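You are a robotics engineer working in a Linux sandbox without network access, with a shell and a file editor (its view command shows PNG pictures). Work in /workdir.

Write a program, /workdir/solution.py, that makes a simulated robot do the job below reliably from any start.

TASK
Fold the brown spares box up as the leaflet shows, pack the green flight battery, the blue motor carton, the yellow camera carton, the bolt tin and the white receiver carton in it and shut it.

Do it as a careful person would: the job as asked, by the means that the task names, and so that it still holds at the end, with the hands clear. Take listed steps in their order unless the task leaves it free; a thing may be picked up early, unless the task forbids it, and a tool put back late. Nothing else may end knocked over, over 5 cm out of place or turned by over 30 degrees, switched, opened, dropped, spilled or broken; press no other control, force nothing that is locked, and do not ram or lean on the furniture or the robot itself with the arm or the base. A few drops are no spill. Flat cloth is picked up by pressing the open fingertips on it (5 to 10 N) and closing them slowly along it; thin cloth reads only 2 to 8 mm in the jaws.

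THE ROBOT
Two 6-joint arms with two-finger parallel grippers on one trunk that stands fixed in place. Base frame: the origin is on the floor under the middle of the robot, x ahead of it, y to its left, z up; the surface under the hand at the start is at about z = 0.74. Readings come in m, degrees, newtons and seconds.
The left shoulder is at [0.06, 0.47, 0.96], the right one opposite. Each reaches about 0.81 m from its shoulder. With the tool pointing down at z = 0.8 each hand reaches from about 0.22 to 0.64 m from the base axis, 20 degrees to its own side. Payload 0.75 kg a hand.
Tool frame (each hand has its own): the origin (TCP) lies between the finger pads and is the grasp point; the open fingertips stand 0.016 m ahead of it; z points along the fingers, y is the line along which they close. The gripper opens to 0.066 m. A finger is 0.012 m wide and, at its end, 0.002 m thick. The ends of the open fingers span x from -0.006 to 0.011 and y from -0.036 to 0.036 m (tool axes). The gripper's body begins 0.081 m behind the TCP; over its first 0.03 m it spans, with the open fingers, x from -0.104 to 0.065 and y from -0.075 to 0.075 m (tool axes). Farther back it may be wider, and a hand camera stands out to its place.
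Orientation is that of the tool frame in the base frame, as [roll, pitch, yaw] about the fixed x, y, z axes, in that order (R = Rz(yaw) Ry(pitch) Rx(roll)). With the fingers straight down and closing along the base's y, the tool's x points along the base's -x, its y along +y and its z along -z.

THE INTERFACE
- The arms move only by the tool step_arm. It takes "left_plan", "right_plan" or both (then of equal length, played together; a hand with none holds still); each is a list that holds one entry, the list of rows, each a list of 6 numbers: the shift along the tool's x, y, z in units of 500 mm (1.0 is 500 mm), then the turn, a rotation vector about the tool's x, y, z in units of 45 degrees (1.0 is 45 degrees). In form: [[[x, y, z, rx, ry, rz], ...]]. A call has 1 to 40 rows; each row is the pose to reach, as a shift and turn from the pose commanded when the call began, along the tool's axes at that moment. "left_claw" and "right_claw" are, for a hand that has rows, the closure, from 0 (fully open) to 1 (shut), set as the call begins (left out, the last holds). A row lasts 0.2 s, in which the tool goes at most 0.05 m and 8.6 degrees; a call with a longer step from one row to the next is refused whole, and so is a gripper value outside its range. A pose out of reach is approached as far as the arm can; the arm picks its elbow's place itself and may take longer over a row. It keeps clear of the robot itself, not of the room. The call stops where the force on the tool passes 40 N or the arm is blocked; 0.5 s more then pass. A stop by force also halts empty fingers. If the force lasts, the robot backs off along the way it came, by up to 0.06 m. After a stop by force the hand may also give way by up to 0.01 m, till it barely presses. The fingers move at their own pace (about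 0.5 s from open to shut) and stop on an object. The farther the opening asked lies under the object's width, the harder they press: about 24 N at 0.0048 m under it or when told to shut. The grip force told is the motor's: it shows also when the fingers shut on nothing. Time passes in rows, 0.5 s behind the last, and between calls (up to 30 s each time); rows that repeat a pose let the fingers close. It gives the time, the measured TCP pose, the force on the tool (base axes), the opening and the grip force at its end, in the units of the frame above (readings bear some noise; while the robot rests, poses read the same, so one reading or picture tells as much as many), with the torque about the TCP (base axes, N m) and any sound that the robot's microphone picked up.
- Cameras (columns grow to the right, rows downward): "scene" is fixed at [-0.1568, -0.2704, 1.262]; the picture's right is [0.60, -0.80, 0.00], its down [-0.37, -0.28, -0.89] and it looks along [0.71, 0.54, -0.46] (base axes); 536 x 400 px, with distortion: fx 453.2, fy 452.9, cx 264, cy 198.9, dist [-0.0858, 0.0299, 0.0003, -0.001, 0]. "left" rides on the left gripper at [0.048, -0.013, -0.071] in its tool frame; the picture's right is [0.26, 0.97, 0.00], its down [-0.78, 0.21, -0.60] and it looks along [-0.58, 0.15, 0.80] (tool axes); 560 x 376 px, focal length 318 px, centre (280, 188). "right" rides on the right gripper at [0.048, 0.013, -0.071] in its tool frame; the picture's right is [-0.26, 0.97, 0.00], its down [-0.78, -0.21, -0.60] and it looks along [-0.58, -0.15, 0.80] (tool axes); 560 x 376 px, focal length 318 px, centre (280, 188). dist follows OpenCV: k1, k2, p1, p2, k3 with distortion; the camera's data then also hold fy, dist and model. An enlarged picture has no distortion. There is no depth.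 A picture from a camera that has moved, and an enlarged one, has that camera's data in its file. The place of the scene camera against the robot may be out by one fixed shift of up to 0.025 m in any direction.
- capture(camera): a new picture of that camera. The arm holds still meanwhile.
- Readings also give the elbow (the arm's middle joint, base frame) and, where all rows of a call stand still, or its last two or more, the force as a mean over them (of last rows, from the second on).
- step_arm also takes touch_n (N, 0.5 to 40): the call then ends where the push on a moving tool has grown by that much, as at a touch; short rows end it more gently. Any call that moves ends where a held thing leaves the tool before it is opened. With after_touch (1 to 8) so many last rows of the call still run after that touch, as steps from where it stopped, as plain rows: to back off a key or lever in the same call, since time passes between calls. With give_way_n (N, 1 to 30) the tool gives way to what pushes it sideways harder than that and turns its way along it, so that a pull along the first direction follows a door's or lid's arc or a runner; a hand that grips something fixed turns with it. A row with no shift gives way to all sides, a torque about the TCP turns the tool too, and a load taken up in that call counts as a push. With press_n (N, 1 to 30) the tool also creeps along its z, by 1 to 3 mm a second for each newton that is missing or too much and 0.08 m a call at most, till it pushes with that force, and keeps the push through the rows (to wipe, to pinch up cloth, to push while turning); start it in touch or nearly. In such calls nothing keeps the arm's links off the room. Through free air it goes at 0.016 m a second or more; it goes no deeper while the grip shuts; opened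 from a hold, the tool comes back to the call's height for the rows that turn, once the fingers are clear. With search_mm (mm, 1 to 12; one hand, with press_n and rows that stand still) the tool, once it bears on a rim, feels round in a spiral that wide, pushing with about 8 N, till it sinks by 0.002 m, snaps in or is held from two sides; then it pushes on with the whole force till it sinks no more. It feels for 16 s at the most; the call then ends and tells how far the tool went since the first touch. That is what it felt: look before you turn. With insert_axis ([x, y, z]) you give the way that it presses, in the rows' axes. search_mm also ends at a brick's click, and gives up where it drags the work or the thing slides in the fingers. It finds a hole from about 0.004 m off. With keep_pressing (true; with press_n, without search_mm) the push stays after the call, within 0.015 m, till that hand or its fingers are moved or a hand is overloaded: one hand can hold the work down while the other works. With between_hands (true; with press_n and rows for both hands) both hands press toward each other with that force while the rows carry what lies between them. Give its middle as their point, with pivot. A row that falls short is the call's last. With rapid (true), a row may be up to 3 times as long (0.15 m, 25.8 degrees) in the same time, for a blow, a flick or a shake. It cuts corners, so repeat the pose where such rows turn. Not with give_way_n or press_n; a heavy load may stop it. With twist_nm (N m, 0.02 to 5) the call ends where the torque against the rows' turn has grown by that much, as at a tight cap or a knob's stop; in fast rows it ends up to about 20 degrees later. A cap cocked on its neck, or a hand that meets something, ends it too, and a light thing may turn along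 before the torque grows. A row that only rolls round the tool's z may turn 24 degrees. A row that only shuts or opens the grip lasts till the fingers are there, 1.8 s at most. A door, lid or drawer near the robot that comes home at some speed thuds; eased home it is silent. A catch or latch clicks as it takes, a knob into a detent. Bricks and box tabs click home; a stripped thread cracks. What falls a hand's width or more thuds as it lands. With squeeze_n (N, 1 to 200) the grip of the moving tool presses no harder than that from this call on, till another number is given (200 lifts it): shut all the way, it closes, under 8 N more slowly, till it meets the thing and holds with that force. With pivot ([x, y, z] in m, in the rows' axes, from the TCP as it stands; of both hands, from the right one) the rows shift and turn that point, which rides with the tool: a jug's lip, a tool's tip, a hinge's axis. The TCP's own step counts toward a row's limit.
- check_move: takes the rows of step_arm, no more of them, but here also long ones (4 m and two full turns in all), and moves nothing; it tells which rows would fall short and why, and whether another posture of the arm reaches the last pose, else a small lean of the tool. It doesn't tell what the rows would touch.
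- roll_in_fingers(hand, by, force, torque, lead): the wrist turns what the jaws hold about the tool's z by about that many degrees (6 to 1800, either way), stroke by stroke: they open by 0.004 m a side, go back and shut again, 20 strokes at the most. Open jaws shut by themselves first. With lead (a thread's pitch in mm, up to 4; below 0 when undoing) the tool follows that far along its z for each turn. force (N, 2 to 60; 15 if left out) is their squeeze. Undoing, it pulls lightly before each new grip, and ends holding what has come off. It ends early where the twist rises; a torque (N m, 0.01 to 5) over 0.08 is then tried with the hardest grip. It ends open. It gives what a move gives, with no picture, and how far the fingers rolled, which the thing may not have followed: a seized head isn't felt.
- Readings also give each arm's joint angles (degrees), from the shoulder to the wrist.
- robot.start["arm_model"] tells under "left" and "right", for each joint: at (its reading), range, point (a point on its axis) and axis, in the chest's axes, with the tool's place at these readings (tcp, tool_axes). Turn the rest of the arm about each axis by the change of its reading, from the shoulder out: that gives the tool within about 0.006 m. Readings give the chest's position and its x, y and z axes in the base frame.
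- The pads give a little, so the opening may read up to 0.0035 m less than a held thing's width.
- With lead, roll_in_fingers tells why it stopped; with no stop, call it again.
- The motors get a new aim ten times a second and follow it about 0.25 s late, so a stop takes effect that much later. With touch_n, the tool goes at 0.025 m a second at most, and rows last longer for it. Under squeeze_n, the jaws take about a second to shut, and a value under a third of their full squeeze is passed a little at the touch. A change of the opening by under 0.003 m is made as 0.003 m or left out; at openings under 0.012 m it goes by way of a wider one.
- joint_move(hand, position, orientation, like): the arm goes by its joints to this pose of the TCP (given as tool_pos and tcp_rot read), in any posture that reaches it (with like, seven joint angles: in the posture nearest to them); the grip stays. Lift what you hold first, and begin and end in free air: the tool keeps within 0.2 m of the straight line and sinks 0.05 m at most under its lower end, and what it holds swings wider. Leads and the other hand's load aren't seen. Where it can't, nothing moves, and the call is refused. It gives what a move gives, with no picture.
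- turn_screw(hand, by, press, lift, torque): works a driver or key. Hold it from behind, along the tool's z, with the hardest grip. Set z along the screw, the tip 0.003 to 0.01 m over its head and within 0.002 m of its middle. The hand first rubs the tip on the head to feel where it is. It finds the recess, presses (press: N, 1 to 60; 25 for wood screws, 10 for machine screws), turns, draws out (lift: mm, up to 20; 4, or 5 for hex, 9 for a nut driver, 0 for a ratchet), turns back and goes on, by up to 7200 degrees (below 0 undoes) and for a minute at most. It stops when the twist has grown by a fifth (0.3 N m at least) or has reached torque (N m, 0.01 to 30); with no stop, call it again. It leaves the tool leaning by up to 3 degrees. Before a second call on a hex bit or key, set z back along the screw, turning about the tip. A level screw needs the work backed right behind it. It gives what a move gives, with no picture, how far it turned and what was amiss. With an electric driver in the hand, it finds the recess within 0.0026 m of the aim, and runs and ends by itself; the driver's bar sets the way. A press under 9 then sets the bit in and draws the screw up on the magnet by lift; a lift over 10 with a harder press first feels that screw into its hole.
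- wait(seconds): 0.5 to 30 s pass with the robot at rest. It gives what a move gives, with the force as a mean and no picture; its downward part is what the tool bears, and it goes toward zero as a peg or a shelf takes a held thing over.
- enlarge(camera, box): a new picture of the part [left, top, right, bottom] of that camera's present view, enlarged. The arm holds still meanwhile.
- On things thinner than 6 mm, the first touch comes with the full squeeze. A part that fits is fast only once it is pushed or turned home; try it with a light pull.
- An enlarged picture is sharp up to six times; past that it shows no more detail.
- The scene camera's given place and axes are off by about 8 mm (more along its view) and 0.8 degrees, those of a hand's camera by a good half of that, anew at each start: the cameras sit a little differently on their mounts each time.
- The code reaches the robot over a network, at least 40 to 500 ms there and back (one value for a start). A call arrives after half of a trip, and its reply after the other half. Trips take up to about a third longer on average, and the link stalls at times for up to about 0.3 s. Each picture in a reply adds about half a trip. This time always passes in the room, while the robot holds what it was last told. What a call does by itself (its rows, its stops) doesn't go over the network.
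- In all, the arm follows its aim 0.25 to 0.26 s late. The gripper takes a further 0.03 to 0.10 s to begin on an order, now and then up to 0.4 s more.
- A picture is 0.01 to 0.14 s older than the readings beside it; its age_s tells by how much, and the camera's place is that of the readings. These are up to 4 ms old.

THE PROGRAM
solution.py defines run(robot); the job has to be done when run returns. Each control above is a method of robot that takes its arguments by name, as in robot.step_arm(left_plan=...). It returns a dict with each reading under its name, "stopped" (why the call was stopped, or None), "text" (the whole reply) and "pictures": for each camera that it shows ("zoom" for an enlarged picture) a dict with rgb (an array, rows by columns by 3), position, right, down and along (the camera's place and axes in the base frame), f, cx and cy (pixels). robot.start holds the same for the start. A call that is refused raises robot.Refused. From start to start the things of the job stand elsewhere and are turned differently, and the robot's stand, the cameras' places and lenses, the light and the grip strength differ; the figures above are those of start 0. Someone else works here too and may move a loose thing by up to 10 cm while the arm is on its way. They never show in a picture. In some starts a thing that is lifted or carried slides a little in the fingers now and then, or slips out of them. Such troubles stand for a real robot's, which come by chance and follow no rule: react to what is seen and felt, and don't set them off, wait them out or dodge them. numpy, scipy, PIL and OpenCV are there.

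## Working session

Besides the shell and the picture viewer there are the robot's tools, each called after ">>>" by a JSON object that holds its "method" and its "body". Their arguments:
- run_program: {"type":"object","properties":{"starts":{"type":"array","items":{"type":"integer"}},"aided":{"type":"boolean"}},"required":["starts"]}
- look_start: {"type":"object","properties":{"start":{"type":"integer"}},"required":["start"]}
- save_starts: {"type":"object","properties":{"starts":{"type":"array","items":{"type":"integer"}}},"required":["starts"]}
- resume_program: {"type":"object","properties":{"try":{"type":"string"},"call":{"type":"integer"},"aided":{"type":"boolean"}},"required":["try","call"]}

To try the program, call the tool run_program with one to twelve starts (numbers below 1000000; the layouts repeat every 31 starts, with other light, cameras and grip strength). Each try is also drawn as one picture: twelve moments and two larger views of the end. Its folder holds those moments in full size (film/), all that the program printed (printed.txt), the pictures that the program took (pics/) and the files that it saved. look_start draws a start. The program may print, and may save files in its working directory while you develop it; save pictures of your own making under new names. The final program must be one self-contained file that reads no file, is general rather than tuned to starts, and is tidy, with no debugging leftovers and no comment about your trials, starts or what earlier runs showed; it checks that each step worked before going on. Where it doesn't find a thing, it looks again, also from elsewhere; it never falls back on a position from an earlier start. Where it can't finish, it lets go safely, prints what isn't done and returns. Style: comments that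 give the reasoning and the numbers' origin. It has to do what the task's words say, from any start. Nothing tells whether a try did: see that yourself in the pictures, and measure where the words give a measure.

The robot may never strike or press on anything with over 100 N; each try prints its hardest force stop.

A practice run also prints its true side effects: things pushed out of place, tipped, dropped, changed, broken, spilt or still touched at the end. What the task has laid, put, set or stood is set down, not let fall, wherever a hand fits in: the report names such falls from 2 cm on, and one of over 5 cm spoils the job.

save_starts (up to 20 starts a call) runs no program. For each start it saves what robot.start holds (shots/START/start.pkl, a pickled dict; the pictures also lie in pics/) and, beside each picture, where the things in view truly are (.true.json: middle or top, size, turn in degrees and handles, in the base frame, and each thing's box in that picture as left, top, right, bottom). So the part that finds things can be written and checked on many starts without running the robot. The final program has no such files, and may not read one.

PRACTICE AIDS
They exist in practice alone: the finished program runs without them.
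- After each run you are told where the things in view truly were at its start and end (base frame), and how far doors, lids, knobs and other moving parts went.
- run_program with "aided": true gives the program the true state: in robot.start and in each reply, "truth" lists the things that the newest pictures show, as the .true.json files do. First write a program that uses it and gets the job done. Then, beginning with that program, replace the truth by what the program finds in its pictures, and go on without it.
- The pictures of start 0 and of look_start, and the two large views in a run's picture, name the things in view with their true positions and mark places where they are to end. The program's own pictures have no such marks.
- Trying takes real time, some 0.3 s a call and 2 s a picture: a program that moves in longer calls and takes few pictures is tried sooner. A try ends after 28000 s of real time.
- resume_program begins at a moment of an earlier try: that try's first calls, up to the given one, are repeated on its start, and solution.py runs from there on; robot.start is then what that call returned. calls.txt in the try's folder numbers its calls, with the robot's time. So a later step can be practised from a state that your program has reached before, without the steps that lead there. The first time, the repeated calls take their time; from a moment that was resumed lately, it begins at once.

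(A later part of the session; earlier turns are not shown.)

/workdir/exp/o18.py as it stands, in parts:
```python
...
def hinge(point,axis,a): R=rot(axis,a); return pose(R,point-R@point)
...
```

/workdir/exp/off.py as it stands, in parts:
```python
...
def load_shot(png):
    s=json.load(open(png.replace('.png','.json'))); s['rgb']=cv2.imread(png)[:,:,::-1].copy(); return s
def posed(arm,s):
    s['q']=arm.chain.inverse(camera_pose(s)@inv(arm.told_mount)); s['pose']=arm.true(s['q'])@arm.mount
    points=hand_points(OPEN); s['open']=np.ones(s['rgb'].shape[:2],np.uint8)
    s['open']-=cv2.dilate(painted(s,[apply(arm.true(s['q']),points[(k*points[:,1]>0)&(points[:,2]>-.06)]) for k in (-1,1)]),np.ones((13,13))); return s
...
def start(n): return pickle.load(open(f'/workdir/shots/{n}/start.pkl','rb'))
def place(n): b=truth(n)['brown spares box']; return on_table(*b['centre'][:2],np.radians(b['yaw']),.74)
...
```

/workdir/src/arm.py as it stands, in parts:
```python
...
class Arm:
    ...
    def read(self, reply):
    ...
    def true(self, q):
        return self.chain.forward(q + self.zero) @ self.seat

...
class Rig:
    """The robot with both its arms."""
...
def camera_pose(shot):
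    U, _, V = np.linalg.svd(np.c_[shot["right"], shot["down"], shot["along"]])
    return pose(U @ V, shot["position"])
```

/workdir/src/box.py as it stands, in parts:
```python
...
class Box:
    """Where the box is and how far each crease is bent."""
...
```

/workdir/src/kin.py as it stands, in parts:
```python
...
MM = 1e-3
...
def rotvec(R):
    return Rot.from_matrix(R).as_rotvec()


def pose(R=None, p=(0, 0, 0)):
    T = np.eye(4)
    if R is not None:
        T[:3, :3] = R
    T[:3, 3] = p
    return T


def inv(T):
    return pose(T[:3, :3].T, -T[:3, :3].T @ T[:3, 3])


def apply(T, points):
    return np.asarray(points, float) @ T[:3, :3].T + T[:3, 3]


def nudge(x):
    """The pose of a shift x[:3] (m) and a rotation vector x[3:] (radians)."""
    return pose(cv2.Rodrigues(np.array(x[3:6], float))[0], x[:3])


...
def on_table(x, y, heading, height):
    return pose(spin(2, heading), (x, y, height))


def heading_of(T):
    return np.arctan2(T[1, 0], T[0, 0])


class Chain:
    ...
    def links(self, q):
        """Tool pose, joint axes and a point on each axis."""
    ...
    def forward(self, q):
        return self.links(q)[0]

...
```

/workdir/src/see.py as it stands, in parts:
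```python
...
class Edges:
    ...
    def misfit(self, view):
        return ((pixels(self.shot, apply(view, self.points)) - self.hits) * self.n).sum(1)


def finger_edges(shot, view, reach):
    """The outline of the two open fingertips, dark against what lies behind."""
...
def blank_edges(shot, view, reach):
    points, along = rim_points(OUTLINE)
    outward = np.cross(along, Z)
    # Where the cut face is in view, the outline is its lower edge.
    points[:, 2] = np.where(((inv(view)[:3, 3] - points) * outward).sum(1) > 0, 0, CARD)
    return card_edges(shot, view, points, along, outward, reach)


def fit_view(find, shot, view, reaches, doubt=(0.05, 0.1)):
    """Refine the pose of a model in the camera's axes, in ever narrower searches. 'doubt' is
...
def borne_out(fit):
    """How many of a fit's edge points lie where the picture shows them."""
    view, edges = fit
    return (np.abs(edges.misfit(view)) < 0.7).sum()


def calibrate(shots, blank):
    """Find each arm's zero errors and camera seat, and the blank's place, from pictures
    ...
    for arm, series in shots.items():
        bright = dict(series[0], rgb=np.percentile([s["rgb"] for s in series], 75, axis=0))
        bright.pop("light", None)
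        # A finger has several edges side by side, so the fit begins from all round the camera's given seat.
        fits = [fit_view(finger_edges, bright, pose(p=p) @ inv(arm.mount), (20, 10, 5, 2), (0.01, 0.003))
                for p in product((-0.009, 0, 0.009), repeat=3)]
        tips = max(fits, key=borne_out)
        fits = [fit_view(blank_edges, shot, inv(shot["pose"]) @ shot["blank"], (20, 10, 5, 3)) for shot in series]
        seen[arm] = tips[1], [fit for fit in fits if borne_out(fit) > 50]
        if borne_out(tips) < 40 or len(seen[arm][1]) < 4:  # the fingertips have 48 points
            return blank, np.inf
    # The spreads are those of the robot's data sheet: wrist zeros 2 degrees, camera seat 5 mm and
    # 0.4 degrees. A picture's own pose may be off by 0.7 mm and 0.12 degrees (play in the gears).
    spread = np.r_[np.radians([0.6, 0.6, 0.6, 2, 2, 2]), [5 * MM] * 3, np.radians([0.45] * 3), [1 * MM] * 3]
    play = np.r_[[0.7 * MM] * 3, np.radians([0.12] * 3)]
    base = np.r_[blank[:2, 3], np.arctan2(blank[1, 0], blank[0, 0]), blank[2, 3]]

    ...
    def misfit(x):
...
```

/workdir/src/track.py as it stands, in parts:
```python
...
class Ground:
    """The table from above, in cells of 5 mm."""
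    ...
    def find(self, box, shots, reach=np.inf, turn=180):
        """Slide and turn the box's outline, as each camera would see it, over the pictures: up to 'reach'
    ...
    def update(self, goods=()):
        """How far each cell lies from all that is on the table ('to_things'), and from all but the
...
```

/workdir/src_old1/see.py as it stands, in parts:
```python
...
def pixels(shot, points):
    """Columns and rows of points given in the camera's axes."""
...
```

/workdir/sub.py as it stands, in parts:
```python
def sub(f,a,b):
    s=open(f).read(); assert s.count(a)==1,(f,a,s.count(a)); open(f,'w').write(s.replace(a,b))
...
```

```bash
cd /workdir && cat exp/o13.py; cat exp/off.py; cat exp/rfdraw.py; ls runs | tail -14; W=160 ./lg 092 6 | head -20; ls runs/092_start6 runs/092_start6/pics | head -60
```

```text
from off import *
import see
run,n=sys.argv[1],int(sys.argv[2])
class R: start=start(n)
rig=Rig(R); d=f'/workdir/runs/{run}_start{n}/pics/'
fs=sorted(f for f in glob.glob(d+'*.png') if '000' not in f and 'scene' not in f)[:14]
g=Ground(.74); flat=Box(np.eye(4)); blank=place(n)
shots={a:[] for a in rig.arms}
for f in fs:
    a=rig.left if 'left' in f else rig.right
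    s=posed(a,load_shot(f)); s['blank']=g.find(flat,[s],blank)[0]; s['f_']=f; shots[a].append(s)
B,m=calibrate(shots,blank); print(m,(B-place(n))[:3,3]*1000)
ims=[]
for a in rig.arms:
    print(a.side,np.degrees(a.zero),(a.mount-a.told_mount)[:3,3]*1000,a.seat[:3,3]*1000)
    for s in shots[a]:
        view0=inv(a.true(s['q'])@a.mount)@B
        view,e=fit_view(blank_edges,s,inv(s['pose'])@s['blank'],(20,10,5,3))
        D=view0@inv(view); e0=blank_edges(s,view0,5)
        print(s['f_'][-13:],(np.abs(e.misfit(view))<.7).sum(),len(e.points),'D',D[:3,3]*1000,np.degrees(rotvec(D[:3,:3])),'px',np.median(np.abs(e0.misfit(view0))).round(2))
        im=s['rgb'][:,:,::-1].copy()
        for p in pixels(s,apply(view0,e0.points)): cv2.circle(im,tuple(np.int32(p+.5)),1,(0,0,255))
        ims.append(im)
    bright=dict(shots[a][0],rgb=np.percentile([s['rgb'] for s in shots[a]],75,axis=0)); bright.pop('light',None)
    t=finger_edges(bright,inv(a.mount),3); print('tips',len(t.points),t.misfit(inv(a.mount)).round(1))
    im=np.uint8(bright['rgb'][:,:,::-1]).copy()
    for p in pixels(bright,apply(inv(a.mount),t.points)): cv2.circle(im,tuple(np.int32(p+.5)),1,(0,0,255))
    ims.append(im)
cv2.imwrite('/workdir/m0.png',cv2.resize(np.vstack([np.hstack(ims[i:i+4]) for i in (0,4)]),None,fx=.7,fy=.7,interpolation=cv2.INTER_AREA))
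# offline helpers
import sys,json,pickle,glob
sys.path[:0]=['/workdir/src']
from survey import *
np.set_printoptions(precision=2,suppress=True,linewidth=200)
def load_shot(png):
    s=json.load(open(png.replace('.png','.json'))); s['rgb']=cv2.imread(png)[:,:,::-1].copy(); return s
def posed(arm,s):
    s['q']=arm.chain.inverse(camera_pose(s)@inv(arm.told_mount)); s['pose']=arm.true(s['q'])@arm.mount
    points=hand_points(OPEN); s['open']=np.ones(s['rgb'].shape[:2],np.uint8)
    s['open']-=cv2.dilate(painted(s,[apply(arm.true(s['q']),points[(k*points[:,1]>0)&(points[:,2]>-.06)]) for k in (-1,1)]),np.ones((13,13))); return s
def truth(n):
    T={}
    for f in glob.glob(f'/workdir/shots/{n}/pics/*.true.json'):
        d=json.load(open(f)); d=d['things'] if isinstance(d,dict) else d
        for t in d: T[t['name']]=t
    return T
def start(n): return pickle.load(open(f'/workdir/shots/{n}/start.pkl','rb'))
def place(n): b=truth(n)['brown spares box']; return on_table(*b['centre'][:2],np.radians(b['yaw']),.74)
def load_ck(path):
    import __main__
    for c in (Bench,Rig,Arm,Chain,Ground,Box,Block): setattr(__main__,c.__name__,c)
    return pickle.load(open(path,'rb'))
from off import *
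def load_rf(f):
    d=pickle.load(open(f,'rb')); shots=[]
    for s in d['shots']:
        rgb=cv2.imdecode(np.frombuffer(s['png'],np.uint8),1)[:,:,::-1].copy()
        shots.append(s['cam']|dict(rgb=rgb,pose=s['pose'],open=np.unpackbits(s['open'])[:rgb.shape[0]*rgb.shape[1]].reshape(rgb.shape[:2])))
    return d,shots
def draw(box,s,label=''):
    im=s['rgb'][:,:,::-1].copy(); ev=evidence(s)
    cs=cv2.findContours(painted(s,box.slabs()),cv2.RETR_LIST,cv2.CHAIN_APPROX_NONE)[0]; cv2.drawContours(im,cs,-1,(0,255,0),1)
    for name,e in outline_edges(box,s,3)[0].items():
        for p,m in zip(e.hits,e.misfit(inv(s['pose'])@box.frame(name))): cv2.circle(im,tuple(np.int32(p+.5)),2,(255,0,0) if abs(m)<1.6 else (0,0,255),-1)
    cv2.putText(im,label,(4,14),0,.45,(0,0,255)); return im
if __name__=='__main__':
    rows=[]
    for f in sys.argv[1:]:
        d,shots=load_rf('/workdir/runs/'+f); share,b=refit(Box(d['place'],d['angle']),shots,d['loose'])
        print(f,round(share,2),{n:(round(b.angle[n]),round(d['ang'].get(n,-99))) for n in d['loose']},(inv(d['true'])@b.place)[:3,3]*1000)
        rows.append(np.hstack([draw(b,s,f) for s in shots]))
    cv2.imwrite('/workdir/m0.png',np.vstack(rows))
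090_start9
091_start20
092_start0
092_start10
092_start11
092_start12
092_start13
092_start2
092_start22
092_start3
092_start4
092_start6
092_start8
092_start9
cal 5.55 [-3.6 7.3 1.3]
cal inf [ 36. -202. 0.]
cal inf [-9. 23. 0.]
GAVE UP the flat box was not found
FAILED Traceback (most recent call last):
 File "solution.py", line 2153, in run
 try: f(robot)
 ~^^^^^^^
 File "solution.py", line 2182, in run
 def run(robot): play_steps(begin(robot))
 ~~~~~~~~~~^^^^^^^^^^^^^^
 File "solution.py", line 2180, in play_steps
 leave(bench); bench.rig.call('wait',seconds=10); snap(bench.rig,'end',bench.box.place[:3,3]+[0,0,.04]); say(angles())
 ^^^^^^^^^^^^^^^
AttributeError: 'NoneType' object has no attribute 'place'

runs/092_start6:
calls.txt
detail.txt
film
film.png
log.txt
pics
printed.txt
solution.py

runs/092_start6/pics:
000_left.json
000_left.png
000_right.json
000_right.png
000_scene.json
000_scene.png
003_scene.json
003_scene.png
006_left.json
006_left.png
009_left.json
009_left.png
011_left.json
011_left.png
014_left.json
014_left.png
017_left.json
017_left.png
020_left.json
020_left.png
023_left.json
023_left.png
027_right.json
027_right.png
029_right.json
029_right.png
032_right.json
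032_right.png
034_right.json
034_right.png
037_right.json
037_right.png
039_right.json
039_right.png
042_right.json
042_right.png
047_left.json
047_left.png
049_left.json
049_left.png
052_left.json
052_left.png
056_right.json
056_right.png
058_right.json
058_right.png
060_right.json
060_right.png
065_left.json
```

```bash
cd /workdir/exp && cat > o13.py <<'E'
from off import *
import see
run,n=sys.argv[1],int(sys.argv[2]); first=int(sys.argv[3]) if len(sys.argv)>3 else 0
d=f'/workdir/runs/{run}_start{n}/pics/'
class R: start=start(n)
rig=Rig(R)
fs=sorted(f for f in glob.glob(d+'*.png') if '000' not in f and 'scene' not in f)[first:first+14]
g=Ground(.74); flat=Box(pose(p=X*.45))
sc=load_shot(d+'003_scene.png'); sc['pose']=camera_pose(sc); sc['open']=np.ones(sc['rgb'].shape[:2],np.uint8)
blank,share=g.find(flat,[sc]); print('scene',share,(blank-place(n))[:3,3]*1000,np.degrees(heading_of(inv(place(n))@blank)))
shots={a:[] for a in rig.arms}
for f in fs:
    a=rig.left if 'left' in f else rig.right
    s=posed(a,load_shot(f)); s['blank'],sh=g.find(Box(blank),[s],0.09,9); s['f_']=f; shots[a].append(s)
    print(f[-13:],round(sh,2),(s['blank']-place(n))[:3,3]*1000,np.degrees(heading_of(inv(place(n))@s['blank'])).round(1))
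B,m=calibrate(shots,blank); print(m,(B-place(n))[:3,3]*1000)
ims=[]
for a in rig.arms:
    print(a.side,np.degrees(a.zero),(a.mount-a.told_mount)[:3,3]*1000,a.seat[:3,3]*1000)
    for s in shots[a]:
        view0=inv(a.true(s['q'])@a.mount)@B
        view,e=fit_view(blank_edges,s,inv(s['pose'])@s['blank'],(20,10,5,3))
        D=view0@inv(view); e0=blank_edges(s,view0,5)
        print(s['f_'][-13:],(np.abs(e.misfit(view))<.7).sum(),len(e.points),'D',D[:3,3]*1000,np.degrees(rotvec(D[:3,:3])),'px',np.median(np.abs(e0.misfit(view0))).round(2))
        im=s['rgb'][:,:,::-1].copy()
        for p in pixels(s,apply(view,e.points)): cv2.circle(im,tuple(np.int32(p+.5)),1,(0,0,255))
        ims.append(im)
    bright=dict(shots[a][0],rgb=np.percentile([s['rgb'] for s in shots[a]],75,axis=0)); bright.pop('light',None)
    t=finger_edges(bright,inv(a.mount),3); print('tips',len(t.points),t.misfit(inv(a.mount)).round(1))
    im=np.uint8(bright['rgb'][:,:,::-1]).copy()
    for p in pixels(bright,apply(inv(a.mount),t.points)): cv2.circle(im,tuple(np.int32(p+.5)),1,(0,0,255))
    ims.append(im)
cv2.imwrite('/workdir/m0.png',cv2.resize(np.vstack([np.hstack(ims[i:i+4]) for i in (0,4,8,12)]),None,fx=.6,fy=.6,interpolation=cv2.INTER_AREA))
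E
python3 o13.py 092 6
```

```text
scene 0.87322146 [ 1. -7.  0.] 1.000000000000014
/006_left.png 0.35 [-59.  -7.   0.] 7.0
/009_left.png 0.46 [ 16. -67.   0.] 1.0
/011_left.png 0.58 [ 26. -17.   0.] 1.0
/014_left.png 0.45 [-24.  -2.   0.] 1.0
/017_left.png 0.39 [-24. -67.   0.] 4.0
/020_left.png 0.62 [ 36. -47.   0.] 10.0
/023_left.png 0.29 [-69. -52.   0.] 7.0
027_right.png 0.43 [-29. -27.   0.] 4.0
029_right.png 0.48 [ -9. -37.   0.] 1.0
032_right.png 0.35 [ 46. -32.   0.] -8.0
034_right.png 0.67 [-19.  18.   0.] 4.0
037_right.png 0.56 [-39.   3.   0.] 7.0
039_right.png 0.79 [16.  8.  0.] 1.0
042_right.png 0.45 [-39. -17.   0.] 7.0
5.548798811109624 [-3.57  7.33  1.31]
left [ 0.72  0.07 -0.11 -4.2   1.38 -1.09] [-3.34 -0.69 -2.03] [ 0.53  0.94 -0.79]
/006_left.png 76 129 D [ 5.46 73.36 36.05] [10.63  3.25 -6.27] px 0.85
/009_left.png 113 117 D [0.26 1.41 0.13] [ 0.29 -0.11 -0.06] px 0.46
/011_left.png 192 210 D [ 0.66  1.07 -1.97] [ 0.07 -0.04 -0.06] px 0.37
/014_left.png 172 176 D [ 1.16 -0.24  1.16] [-0.32 -0.42  0.07] px 1.56
/017_left.png 145 147 D [ 0.05 -3.5  -0.97] [-0.28  0.06 -0.09] px 0.56
/020_left.png 196 202 D [ 2.05 -0.62 -2.67] [ 0.2  -0.18 -0.1 ] px 0.86
/023_left.png 133 139 D [-0.42 -0.8  -0.23] [-0.13  0.19  0.26] px 0.73
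tips 48 [ 0.  -0.   0.  -0.   0.  -0.1 -0.1 -0.2  0.4  0.3  0.2  0.2  0.2  0.2  0.1 -0.1 -0.3 -0.1 -0.2 -0.2 -0.2 -0.2 -0.1 -0.1  0.3 -0.   0.  -0.  -0.1 -0.1 -0.2 -0.2 -0.  -0.   0.1  0.1  0.1  0.2  0.2
  0.2 -0.  -0.1 -0.1 -0.  -0.1 -0.1 -0.1 -0.1]
right [-1.26 -0.33  0.14  5.03 -0.46 -1.25] [ 4.96 -3.4   6.71] [ 0.22 -0.   -0.07]
027_right.png 223 236 D [0.65 0.01 0.59] [ 0.01 -0.1   0.09] px 0.13
029_right.png 202 207 D [ 0.69  0.5  -0.69] [ 0.12 -0.07 -0.04] px 0.4
032_right.png 206 211 D [-0.2  -0.83  0.28] [-0.1   0.06  0.18] px 0.33
034_right.png 216 227 D [-0.51 -0.34 -0.15] [-0.08 -0.01 -0.13] px 0.37
037_right.png 245 250 D [-0.36  0.79  0.11] [0.13 0.16 0.03] px 0.47
039_right.png 247 255 D [-0.58 -0.46 -0.23] [-0.1   0.04 -0.08] px 0.31
042_right.png 251 258 D [0.44 0.01 0.39] [-0.02 -0.12  0.06] px 0.37
tips 48 [ 0.3  0.2  0.1  0.1 -0.  -0.   0.  -0.   0.   0.1  0.1  0.2  0.2  0.1  0.1  0.1 -0.  -0.1 -0.1 -0.  -0.  -0.  -0.3 -0.2 -0.  -0.1 -0.1 -0.1 -0.2 -0.3 -0.3 -0.4  0.2  0.2  0.2  0.3  0.2  0.  -0.
  0.  -0.2 -0.2 -0.2 -0.2 -0.3 -0.3 -0.3 -0.2]
```

View /workdir/m0.png

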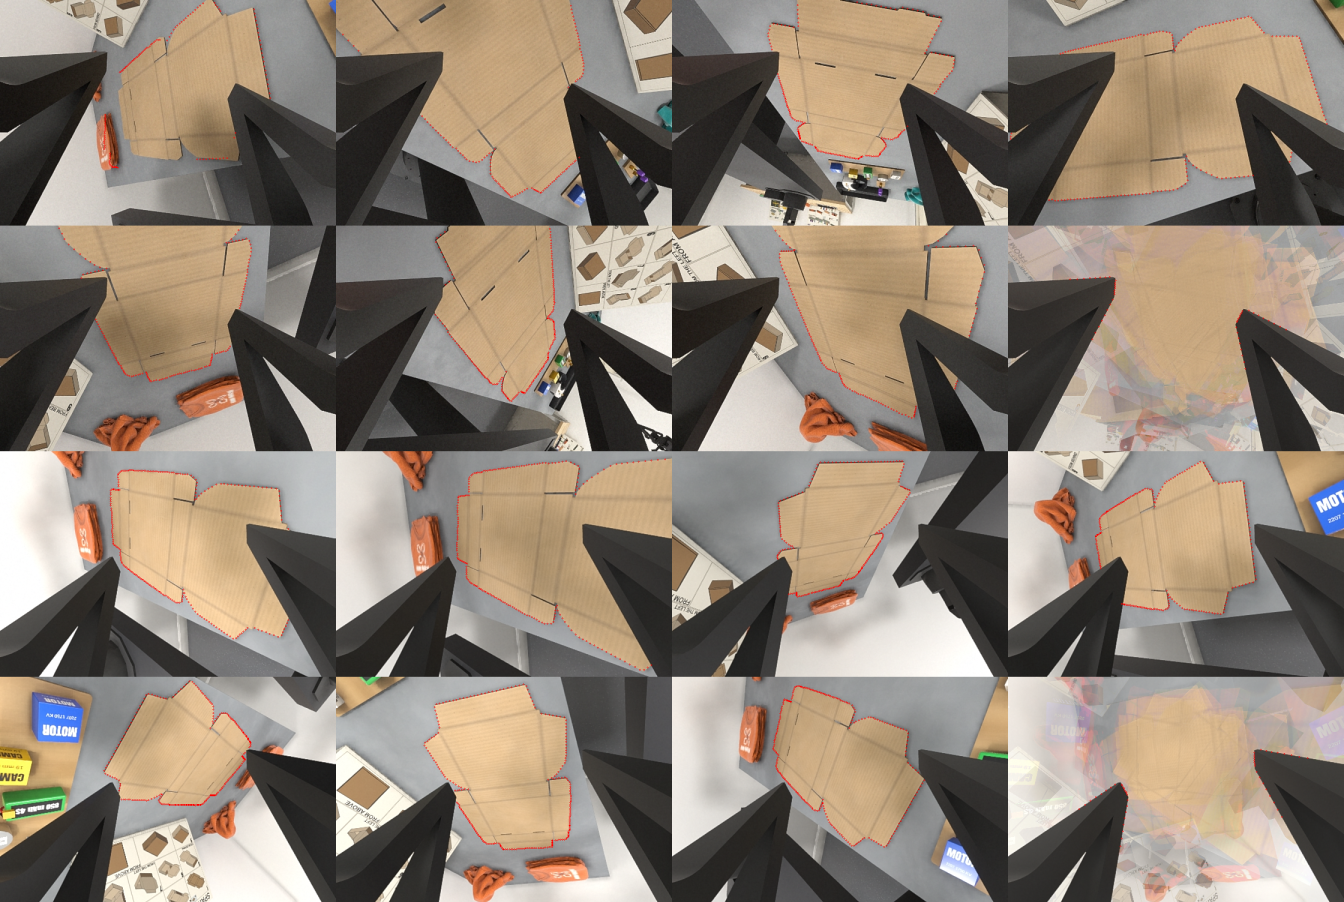

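```bash
cd /workdir && cat sub.py && cat > e1.py <<'E'
from sub import *
sub('src/see.py','''[fit for fit in fits if borne_out(fit) > 50]''','''[fit for fit in fits if borne_out(fit) > max(50, 0.8 * len(fit[1].points))]''')
E
PYTHONPATH=. python3 e1.py; cd exp; cat > o19.py <<'E'
from off import *
import see
out={}
for n in map(int,sys.argv[1:]):
    d=f'/workdir/runs/092_start{n}/pics/'
    class R: start=start(n)
    rig=Rig(R)
    fs=sorted(f for f in glob.glob(d+'*.png') if '000' not in f and 'scene' not in f)[:14]
    g=Ground(.74); blank=place(n); shots={a:[] for a in rig.arms}
    for f in fs:
        a=rig.left if 'left' in f else rig.right
        s=posed(a,load_shot(f)); s['blank'],sh=g.find(Box(blank),[s],0.09,9); shots[a].append(s)
    B,m=calibrate(shots,blank); print(n,round(m,2),(B-place(n))[:3,3]*1000)
    for a in rig.arms:
        rows=[]
        for s in shots[a]:
            view0=inv(a.true(s['q'])@a.mount)@B
            view,e=fit_view(blank_edges,s,view0,(10,5,3))
            fit = least_squares(lambda x: e.misfit(nudge(x) @ view), np.zeros(6), loss="cauchy", f_scale=0.4, x_scale=0.01)
            rows.append((s['q'],nudge(fit.x)@view,fit.jac.T@fit.jac/0.6**2+np.eye(6),borne_out((view,e))/len(e.points)))
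        print('  ',a.side,np.degrees(a.zero),'err at blank',np.array([np.linalg.norm((a.true(q)@a.mount@v-B)[:3,3])*1000 for q,v,_,_ in rows]))
        out[n,a.side]=dict(rows=rows,zero=a.zero,seat=a.seat,mount=a.mount,told=a.told_mount,B=B,chain=a.chain)
pickle.dump(out,open(f'/tmp/cal_{sys.argv[1]}.pkl','wb'))
E
(python3 o19.py 0 3 9 12 22 2 > /tmp/a.txt &  python3 o19.py 4 6 8 10 11 13 > /tmp/b.txt; wait); cat /tmp/a.txt /tmp/b.txt
```

```text
def sub(f,a,b):
    s=open(f).read(); assert s.count(a)==1,(f,a,s.count(a)); open(f,'w').write(s.replace(a,b))
def cut(f,a,b,new):
    s=open(f).read(); i=s.index(a); j=s.index(b,i) if b else len(s); open(f,'w').write(s[:i]+new+s[j:])
0 0.49 [ 1.62  3.3  -0.01]
   left [ 1.    0.46 -0.39 -3.    0.07 -1.34] err at blank [0.79 0.63 0.65 1.84 0.47 0.68 0.23]
   right [ 0.55  0.42 -0.8  -1.48  0.62  0.93] err at blank [0.61 0.57 0.5  0.84 0.68 0.35 0.6 ]
3 0.45 [-0.67  0.93  1.03]
   left [-0.74  0.27 -0.39  1.12  1.03 -0.49] err at blank [0.69 1.84 0.75 0.67 0.52 0.8  0.4 ]
   right [ 0.32  0.17 -0.14 -0.86 -0.02 -1.77] err at blank [0.3  0.79 0.95 0.71 0.55 0.34 0.43]
9 0.54 [ 5.68 -2.3   1.56]
   left [ 0.5   0.3  -0.48  0.26 -1.55  5.97] err at blank [0.92 0.77 0.8  1.88 0.47 1.21 1.18]
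   right [-1.77 -0.19  0.27  2.52  1.44 -2.14] err at blank [0.48 0.85 1.18 0.87 1.55 0.29 0.3 ]
12 0.71 [-3.62  7.41 -0.69]
   left [ 0.31  0.65 -0.12 -3.52  2.08 -1.86] err at blank [2.55 4.19 1.3  1.25 0.98 1.65 2.28]
   right [ 0.54  0.03  0.09 -0.25 -0.41  2.2 ] err at blank [0.45 1.32 0.73 0.96 0.63 0.59 0.77]
22 0.52 [-1.68 -4.34 -0.34]
   left [-0.42  0.36 -0.43  2.36  0.68 -1.56] err at blank [1.17 1.83 1.16 0.78 0.75 0.75 0.94]
   right [ 0.1  -0.08  0.71 -2.17  1.27 -2.36] err at blank [0.97 0.61 0.63 1.2  1.55 0.48 0.81]
2 0.59 [-2.78  1.74  1.98]
   left [-0.93 -0.04 -0.09  1.76  0.88 -1.7 ] err at blank [1.52 0.42 1.05 0.56 0.53 0.92 1.02]
   right [-0.12 -0.58  0.57  1.06 -0.83  2.29] err at blank [0.99 0.77 1.65 1.75 2.06 1.46 0.55]
4 0.51 [ 7.99 -0.23 -0.69]
   left [ 1.04  0.65 -0.48 -1.56 -2.35  0.94] err at blank [0.65 1.84 1.77 0.93 0.85 1.14 0.64]
   right [-1.2   0.28  0.04  1.13  1.2   1.13] err at blank [0.85 0.85 0.84 1.59 0.5  1.05 0.84]
6 0.71 [-4.07  8.91  0.89]
   left [ 0.51  0.06  0.06 -4.18  1.29 -1.29] err at blank [3.57 0.47 1.53 2.14 1.89 3.36 0.31]
   right [-1.16 -0.23 -0.    5.   -0.47 -1.12] err at blank [0.58 1.16 1.04 0.46 1.32 0.53 0.76]
8 0.58 [-1.15  3.42  0.74]
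   left [ 0.56  0.28 -0.33 -2.2   0.6  -1.49] err at blank [0.59 1.3  1.08 2.24 1.15 1.77 1.06]
   right [-0.06 -0.2   0.2   0.58 -0.14 -2.54] err at blank [0.54 0.71 1.19 1.98 1.28 0.68 1.02]
10 0.73 [-5.53  4.57  1.78]
   left [-0.31 -0.09  0.33 -0.52  1.57  0.99] err at blank [0.39 1.17 2.06 1.76 1.68 1.82 1.24]
   right [-0.33 -0.4   0.15  2.62  0.4   1.77] err at blank [0.81 1.03 1.91 2.62 2.87 3.18 0.8 ]
11 0.56 [ 6.06 -1.09  0.93]
   left [-0.24  0.08 -0.28  1.18 -1.19  2.44] err at blank [2.11 1.07 1.37 0.96 0.55 1.55 0.71]
   right [ 0.49 -0.15  0.29 -2.06 -1.28  1.62] err at blank [0.7  0.37 0.59 0.65 0.96 0.41 0.6 ]
13 0.83 [-3.1   2.66  3.29]
   left [-1.78  0.08 -0.51  4.15  1.79  0.23] err at blank [2.68 1.39 1.71 2.44 0.43 1.32 0.83]
   right [-0.35 -0.54  0.42  1.88 -0.46 -2.8 ] err at blank [0.55 1.68 0.97 1.6  2.39 1.68 0.61]
```

```bash
cd /workdir/exp && cat > o20.py <<'E'
from off import *
D={}
for f in glob.glob('/tmp/cal_*.pkl'): D.update(pickle.load(open(f,'rb')))
spread = np.r_[np.radians([0.8, 0.6, 0.6, 2, 2, 2]), [5 * MM] * 3, np.radians([0.45] * 3)]
play = np.r_[[0.7 * MM] * 3, np.radians([0.12] * 3)]
def torque(ch,q):
    T,axes,points=ch.links(q); loads=np.array([points[3]]*3+[T[:3,3]]*3); return (np.cross(loads-points,-Z)*axes).sum(1)
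def fk(ch,q,tilts=None):
    if tilts is None: return ch.forward(q)
    T,axes,points=ch.links(q)
    for i in range(5,-1,-1):
        if i<len(tilts): 
            a=axes[i]; b=axes[i+1] if i<5 else T[:3,0]; c=np.cross(a,b)
            if np.linalg.norm(c)>.1: T=hinge(points[min(i+1,5)],c,np.degrees(tilts[i]))@T
            else: T=hinge(points[i+1],points[i+1]-points[i],np.degrees(tilts[i]))@T
    return T
models={
 'base':(0,lambda d,q,p:d['chain'].forward(q)),
 'compl':(4,lambda d,q,p:d['chain'].forward(q+np.r_[0,p,0]*torque(d['chain'],q)*np.radians(3))),
 'lash':(4,lambda d,q,p:d['chain'].forward(q+np.r_[0,p,0]*np.tanh(torque(d['chain'],q)/.01)*np.radians(.5))),
 'gain':(6,lambda d,q,p:d['chain'].forward(q+p*.02*(q-[0,0,1.3,0,1.3,0]))),
 'ecc':(12,lambda d,q,p:d['chain'].forward(q+np.radians(.7)*(p[:6]*np.sin(q)+p[6:]*np.cos(q)))),
 'ecc2':(12,lambda d,q,p:d['chain'].forward(q+np.radians(.4)*(p[:6]*np.sin(2*q)+p[6:]*np.cos(2*q)))),
 'twist':(5,lambda d,q,p:fk(d['chain'],q,p*np.radians(.7))),
 'tilt':(2,lambda d,q,p:hinge(d['chain'].shoulder,X,p[0]*.7)@hinge(d['chain'].shoulder,Y,p[1]*.7)@d['chain'].forward(q)),
}
for name in sys.argv[1:]:
  k,f=models[name]; tot=[];P=[]
  for key,d in sorted(D.items()):
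    rows=[(q,v,np.linalg.cholesky(np.linalg.inv(np.linalg.inv(I)+np.diag(play**2))).T) for q,v,I,s in d['rows'] if s>.8]
    def mis(x):
        v=x[4:16]*spread; mount=pose(p=v[6:9])@d['told']@nudge(np.r_[0,0,0,v[9:12]]); B=d['B']@on_table(*(x[:4]*[.02,.02,.05,.003])); out=[x]
        for q,view,W in rows:
            E=inv(f(d,q+v[:6],x[16:])@mount)@B@inv(view); out.append(W@np.r_[E[:3,3],rotvec(E[:3,:3])])
        return np.concatenate(out)
    r=least_squares(mis,np.zeros(16+k)); tot.append(2*r.cost); P.append(r.x[16:])
  print(name,np.round(tot).astype(int),round(sum(tot)),'mean',np.mean(P,0),'sd',np.std(P,0))
E
(python3 o20.py base compl lash gain > /tmp/a.txt &  python3 o20.py ecc ecc2 twist tilt > /tmp/b.txt; wait); cat /tmp/a.txt /tmp/b.txt
```

```text
base [25  9 21 19 21 10 29 14 75 23 45 19 26 15 30 27 37  9 75 11 45 11 30 20] 647 mean [] sd []
compl [23  8 20 15 20  9 28 14 74 18 23 17 25 13 21 26 32  8 62 11 38 10 26 17] 560 mean [-0.01 -0.01 -0.06  0.01] sd [0.08 0.29 0.36 0.2 ]
lash [24  9 21 16 20  9 27 14 74 18 22 17 26 13 20 26 32  9 65 11 41 10 27 19] 570 mean [ 0.1  -0.1  -0.03 -0.  ] sd [0.23 0.27 0.18 0.09]
gain [24  7 19 14 18  8 27 11 75 18 22 16 23 12 19 24 31  7 61 10 39  9 25 17] 536 mean [-0.02 -0.03 -0.03  0.01 -0.03 -0.  ] sd [0.11 0.16 0.12 0.11 0.08 0.02]
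ecc [20  7 17 12 16  7 23 11 56 15 19 13 19 12 17 23 25  7 55  9 34  9 23 16] 463 mean [ 0.07 -0.04 -0.14 -0.01  0.04  0.04  0.2   0.02  0.07  0.09  0.07 -0.05] sd [0.25 0.26 0.46 0.21 0.31 0.11 0.19 0.25 0.18 0.26 0.18 0.11]
ecc2 [19  7 16 13 17  7 22 11 48 15 20 14 18 11 18 21 24  6 50  8 32  9 24 16] 449 mean [ 0.11 -0.05  0.07  0.01  0.05  0.01  0.12  0.02  0.09  0.05 -0.   -0.03] sd [0.22 0.25 0.25 0.3  0.23 0.18 0.17 0.28 0.45 0.19 0.2  0.19]
twist [24  7 18 16 18  9 28 13 59 20 41 13 23 12 28 19 31  8 62 10 40 10 27 14] 551 mean [0.   0.05 0.03 0.07 0.03] sd [0.24 0.2  0.19 0.15 0.12]
tilt [15  8 17  9 17  7 23 10 22 17 22 13 26 11 21  9 24  8 24 11 28  9 22 14] 386 mean [0.16 0.03] sd [0.28 0.36]
```

```bash
cd /workdir/exp && python3 - <<'E'
s=open('o20.py').read()
s=s.replace("}\nfor name",""" 'tilt2':(2,lambda d,q,p:hinge(d['chain'].shoulder,X,p[0]*1.5)@hinge(d['chain'].shoulder,Y,p[1]*1.5)@d['chain'].forward(q)),
 'tiltx':(1,lambda d,q,p:hinge(d['chain'].shoulder,X,p[0]*.7)@d['chain'].forward(q)),
 'tilty':(1,lambda d,q,p:hinge(d['chain'].shoulder,Y,p[0]*.7)@d['chain'].forward(q)),
 'tiltc':(6,lambda d,q,p:hinge(d['chain'].shoulder,X,p[0]*.7)@hinge(d['chain'].shoulder,Y,p[1]*.7)@d['chain'].forward(q+np.r_[0,p[2:],0]*torque(d['chain'],q)*np.radians(3))),
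 'tiltt':(7,lambda d,q,p:hinge(d['chain'].shoulder,X,p[0]*.7)@hinge(d['chain'].shoulder,Y,p[1]*.7)@fk(d['chain'],q,p[2:]*np.radians(.7))),
}
for name""")
s=s.replace("'sd',np.std(P,0))","'sd',np.std(P,0))\n  if name=='tilt2': print(np.c_[[k[0] for k in sorted(D)],np.array(P)*1.5].T)")
open('o20.py','w').write(s)
E
(python3 o20.py tilt2 tiltx tilty > /tmp/a.txt &  python3 o20.py tiltc tiltt > /tmp/b.txt; wait); cat /tmp/a.txt /tmp/b.txt; python3 - <<'E'
import pickle
for n in (12,6,10,13,0):
    s=pickle.load(open(f'/workdir/shots/{n}/start.pkl','rb')); print(n,s['chest position'],s['chest axes'],s['arm_model']['left']['point'][:2],s['arm_model']['left']['axis'][0])
E
```

```text
tilt2 [15  8 17  9 17  7 23  9 22 16 21 13 26 11 21  9 23  8 23 11 28  9 22 14] 381 mean [0.08 0.01] sd [0.14 0.18]
[[ 0.    0.    2.    2.    3.    3.    4.    4.    6.    6.    8.    8.    9.    9.   10.   10.   11.   11.   12.   12.   13.   13.   22.   22.  ]
 [ 0.23  0.07 -0.1   0.32 -0.15  0.01  0.18  0.07  0.38  0.51  0.15  0.28 -0.03  0.43  0.12  0.32  0.01  0.09  0.19  0.13 -0.3   0.25 -0.2  -0.2 ]
 [-0.09  0.21  0.1   0.24  0.01 -0.33  0.01 -0.43 -0.09 -0.1   0.45  0.15  0.02  0.06  0.28  0.6   0.31  0.16 -0.62 -0.07 -0.18  0.01 -0.11 -0.16]]
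tiltx [16  8 18 10 17 10 23 14 24 17 42 14 26 11 28 16 36  8 59 11 33  9 23 15] 486 mean [0.17] sd [0.33]
tilty [22  8 19 13 21  7 29 10 69 22 26 16 26 14 24 12 24  8 29 11 44 11 29 17] 510 mean [0.09] sd [0.43]
tiltc [14  7 17  8 16  7 22  9 21 16 20 13 24 11 20  9 23  7 23 10 26  9 22 12] 368 mean [ 0.15  0.01 -0.02  0.    0.03  0.05] sd [0.29 0.34 0.06 0.23 0.17 0.12]
tiltt [14  7 16  7 15  6 22  9 20 15 20 10 23 11 21  9 20  7 23  9 28  8 21 12] 352 mean [0.16 0.01 0.05 0.06 0.03 0.07 0.03] sd [0.28 0.37 0.22 0.15 0.16 0.11 0.11]
12 [0.0, -0.0001, 0.96] [[1.0, 0.0004, 0.0], [-0.0004, 1.0, 0.0], [0.0, 0.0, 1.0]] [[0.06, 0.47, -0.048], [0.06, 0.47, 0.0]] [0.0, 0.0, -1.0]
6 [-0.0, -0.0001, 0.96] [[1.0, 0.0, 0.0], [0.0, 1.0, 0.0], [0.0, 0.0, 1.0]] [[0.06, 0.47, -0.048], [0.06, 0.47, 0.0]] [0.0, 0.0, -1.0]
10 [-0.0002, 0.0, 0.9599] [[1.0, 0.0004, 0.0], [-0.0004, 1.0, 0.0], [0.0, 0.0, 1.0]] [[0.06, 0.47, -0.048], [0.06, 0.47, 0.0]] [0.0, 0.0, -1.0]
13 [-0.0001, 0.0001, 0.9601] [[1.0, 0.0004, 0.0], [-0.0004, 1.0, 0.0], [0.0, 0.0, 1.0]] [[0.06, 0.47, -0.048], [0.06, 0.47, 0.0]] [0.0, 0.0, -1.0]
0 [-0.0001, 0.0, 0.96] [[1.0, 0.0, 0.0], [0.0, 1.0, 0.0], [0.0, 0.0, 1.0]] [[0.06, 0.47, -0.048], [0.06, 0.47, 0.0]] [0.0, 0.0, -1.0]
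```

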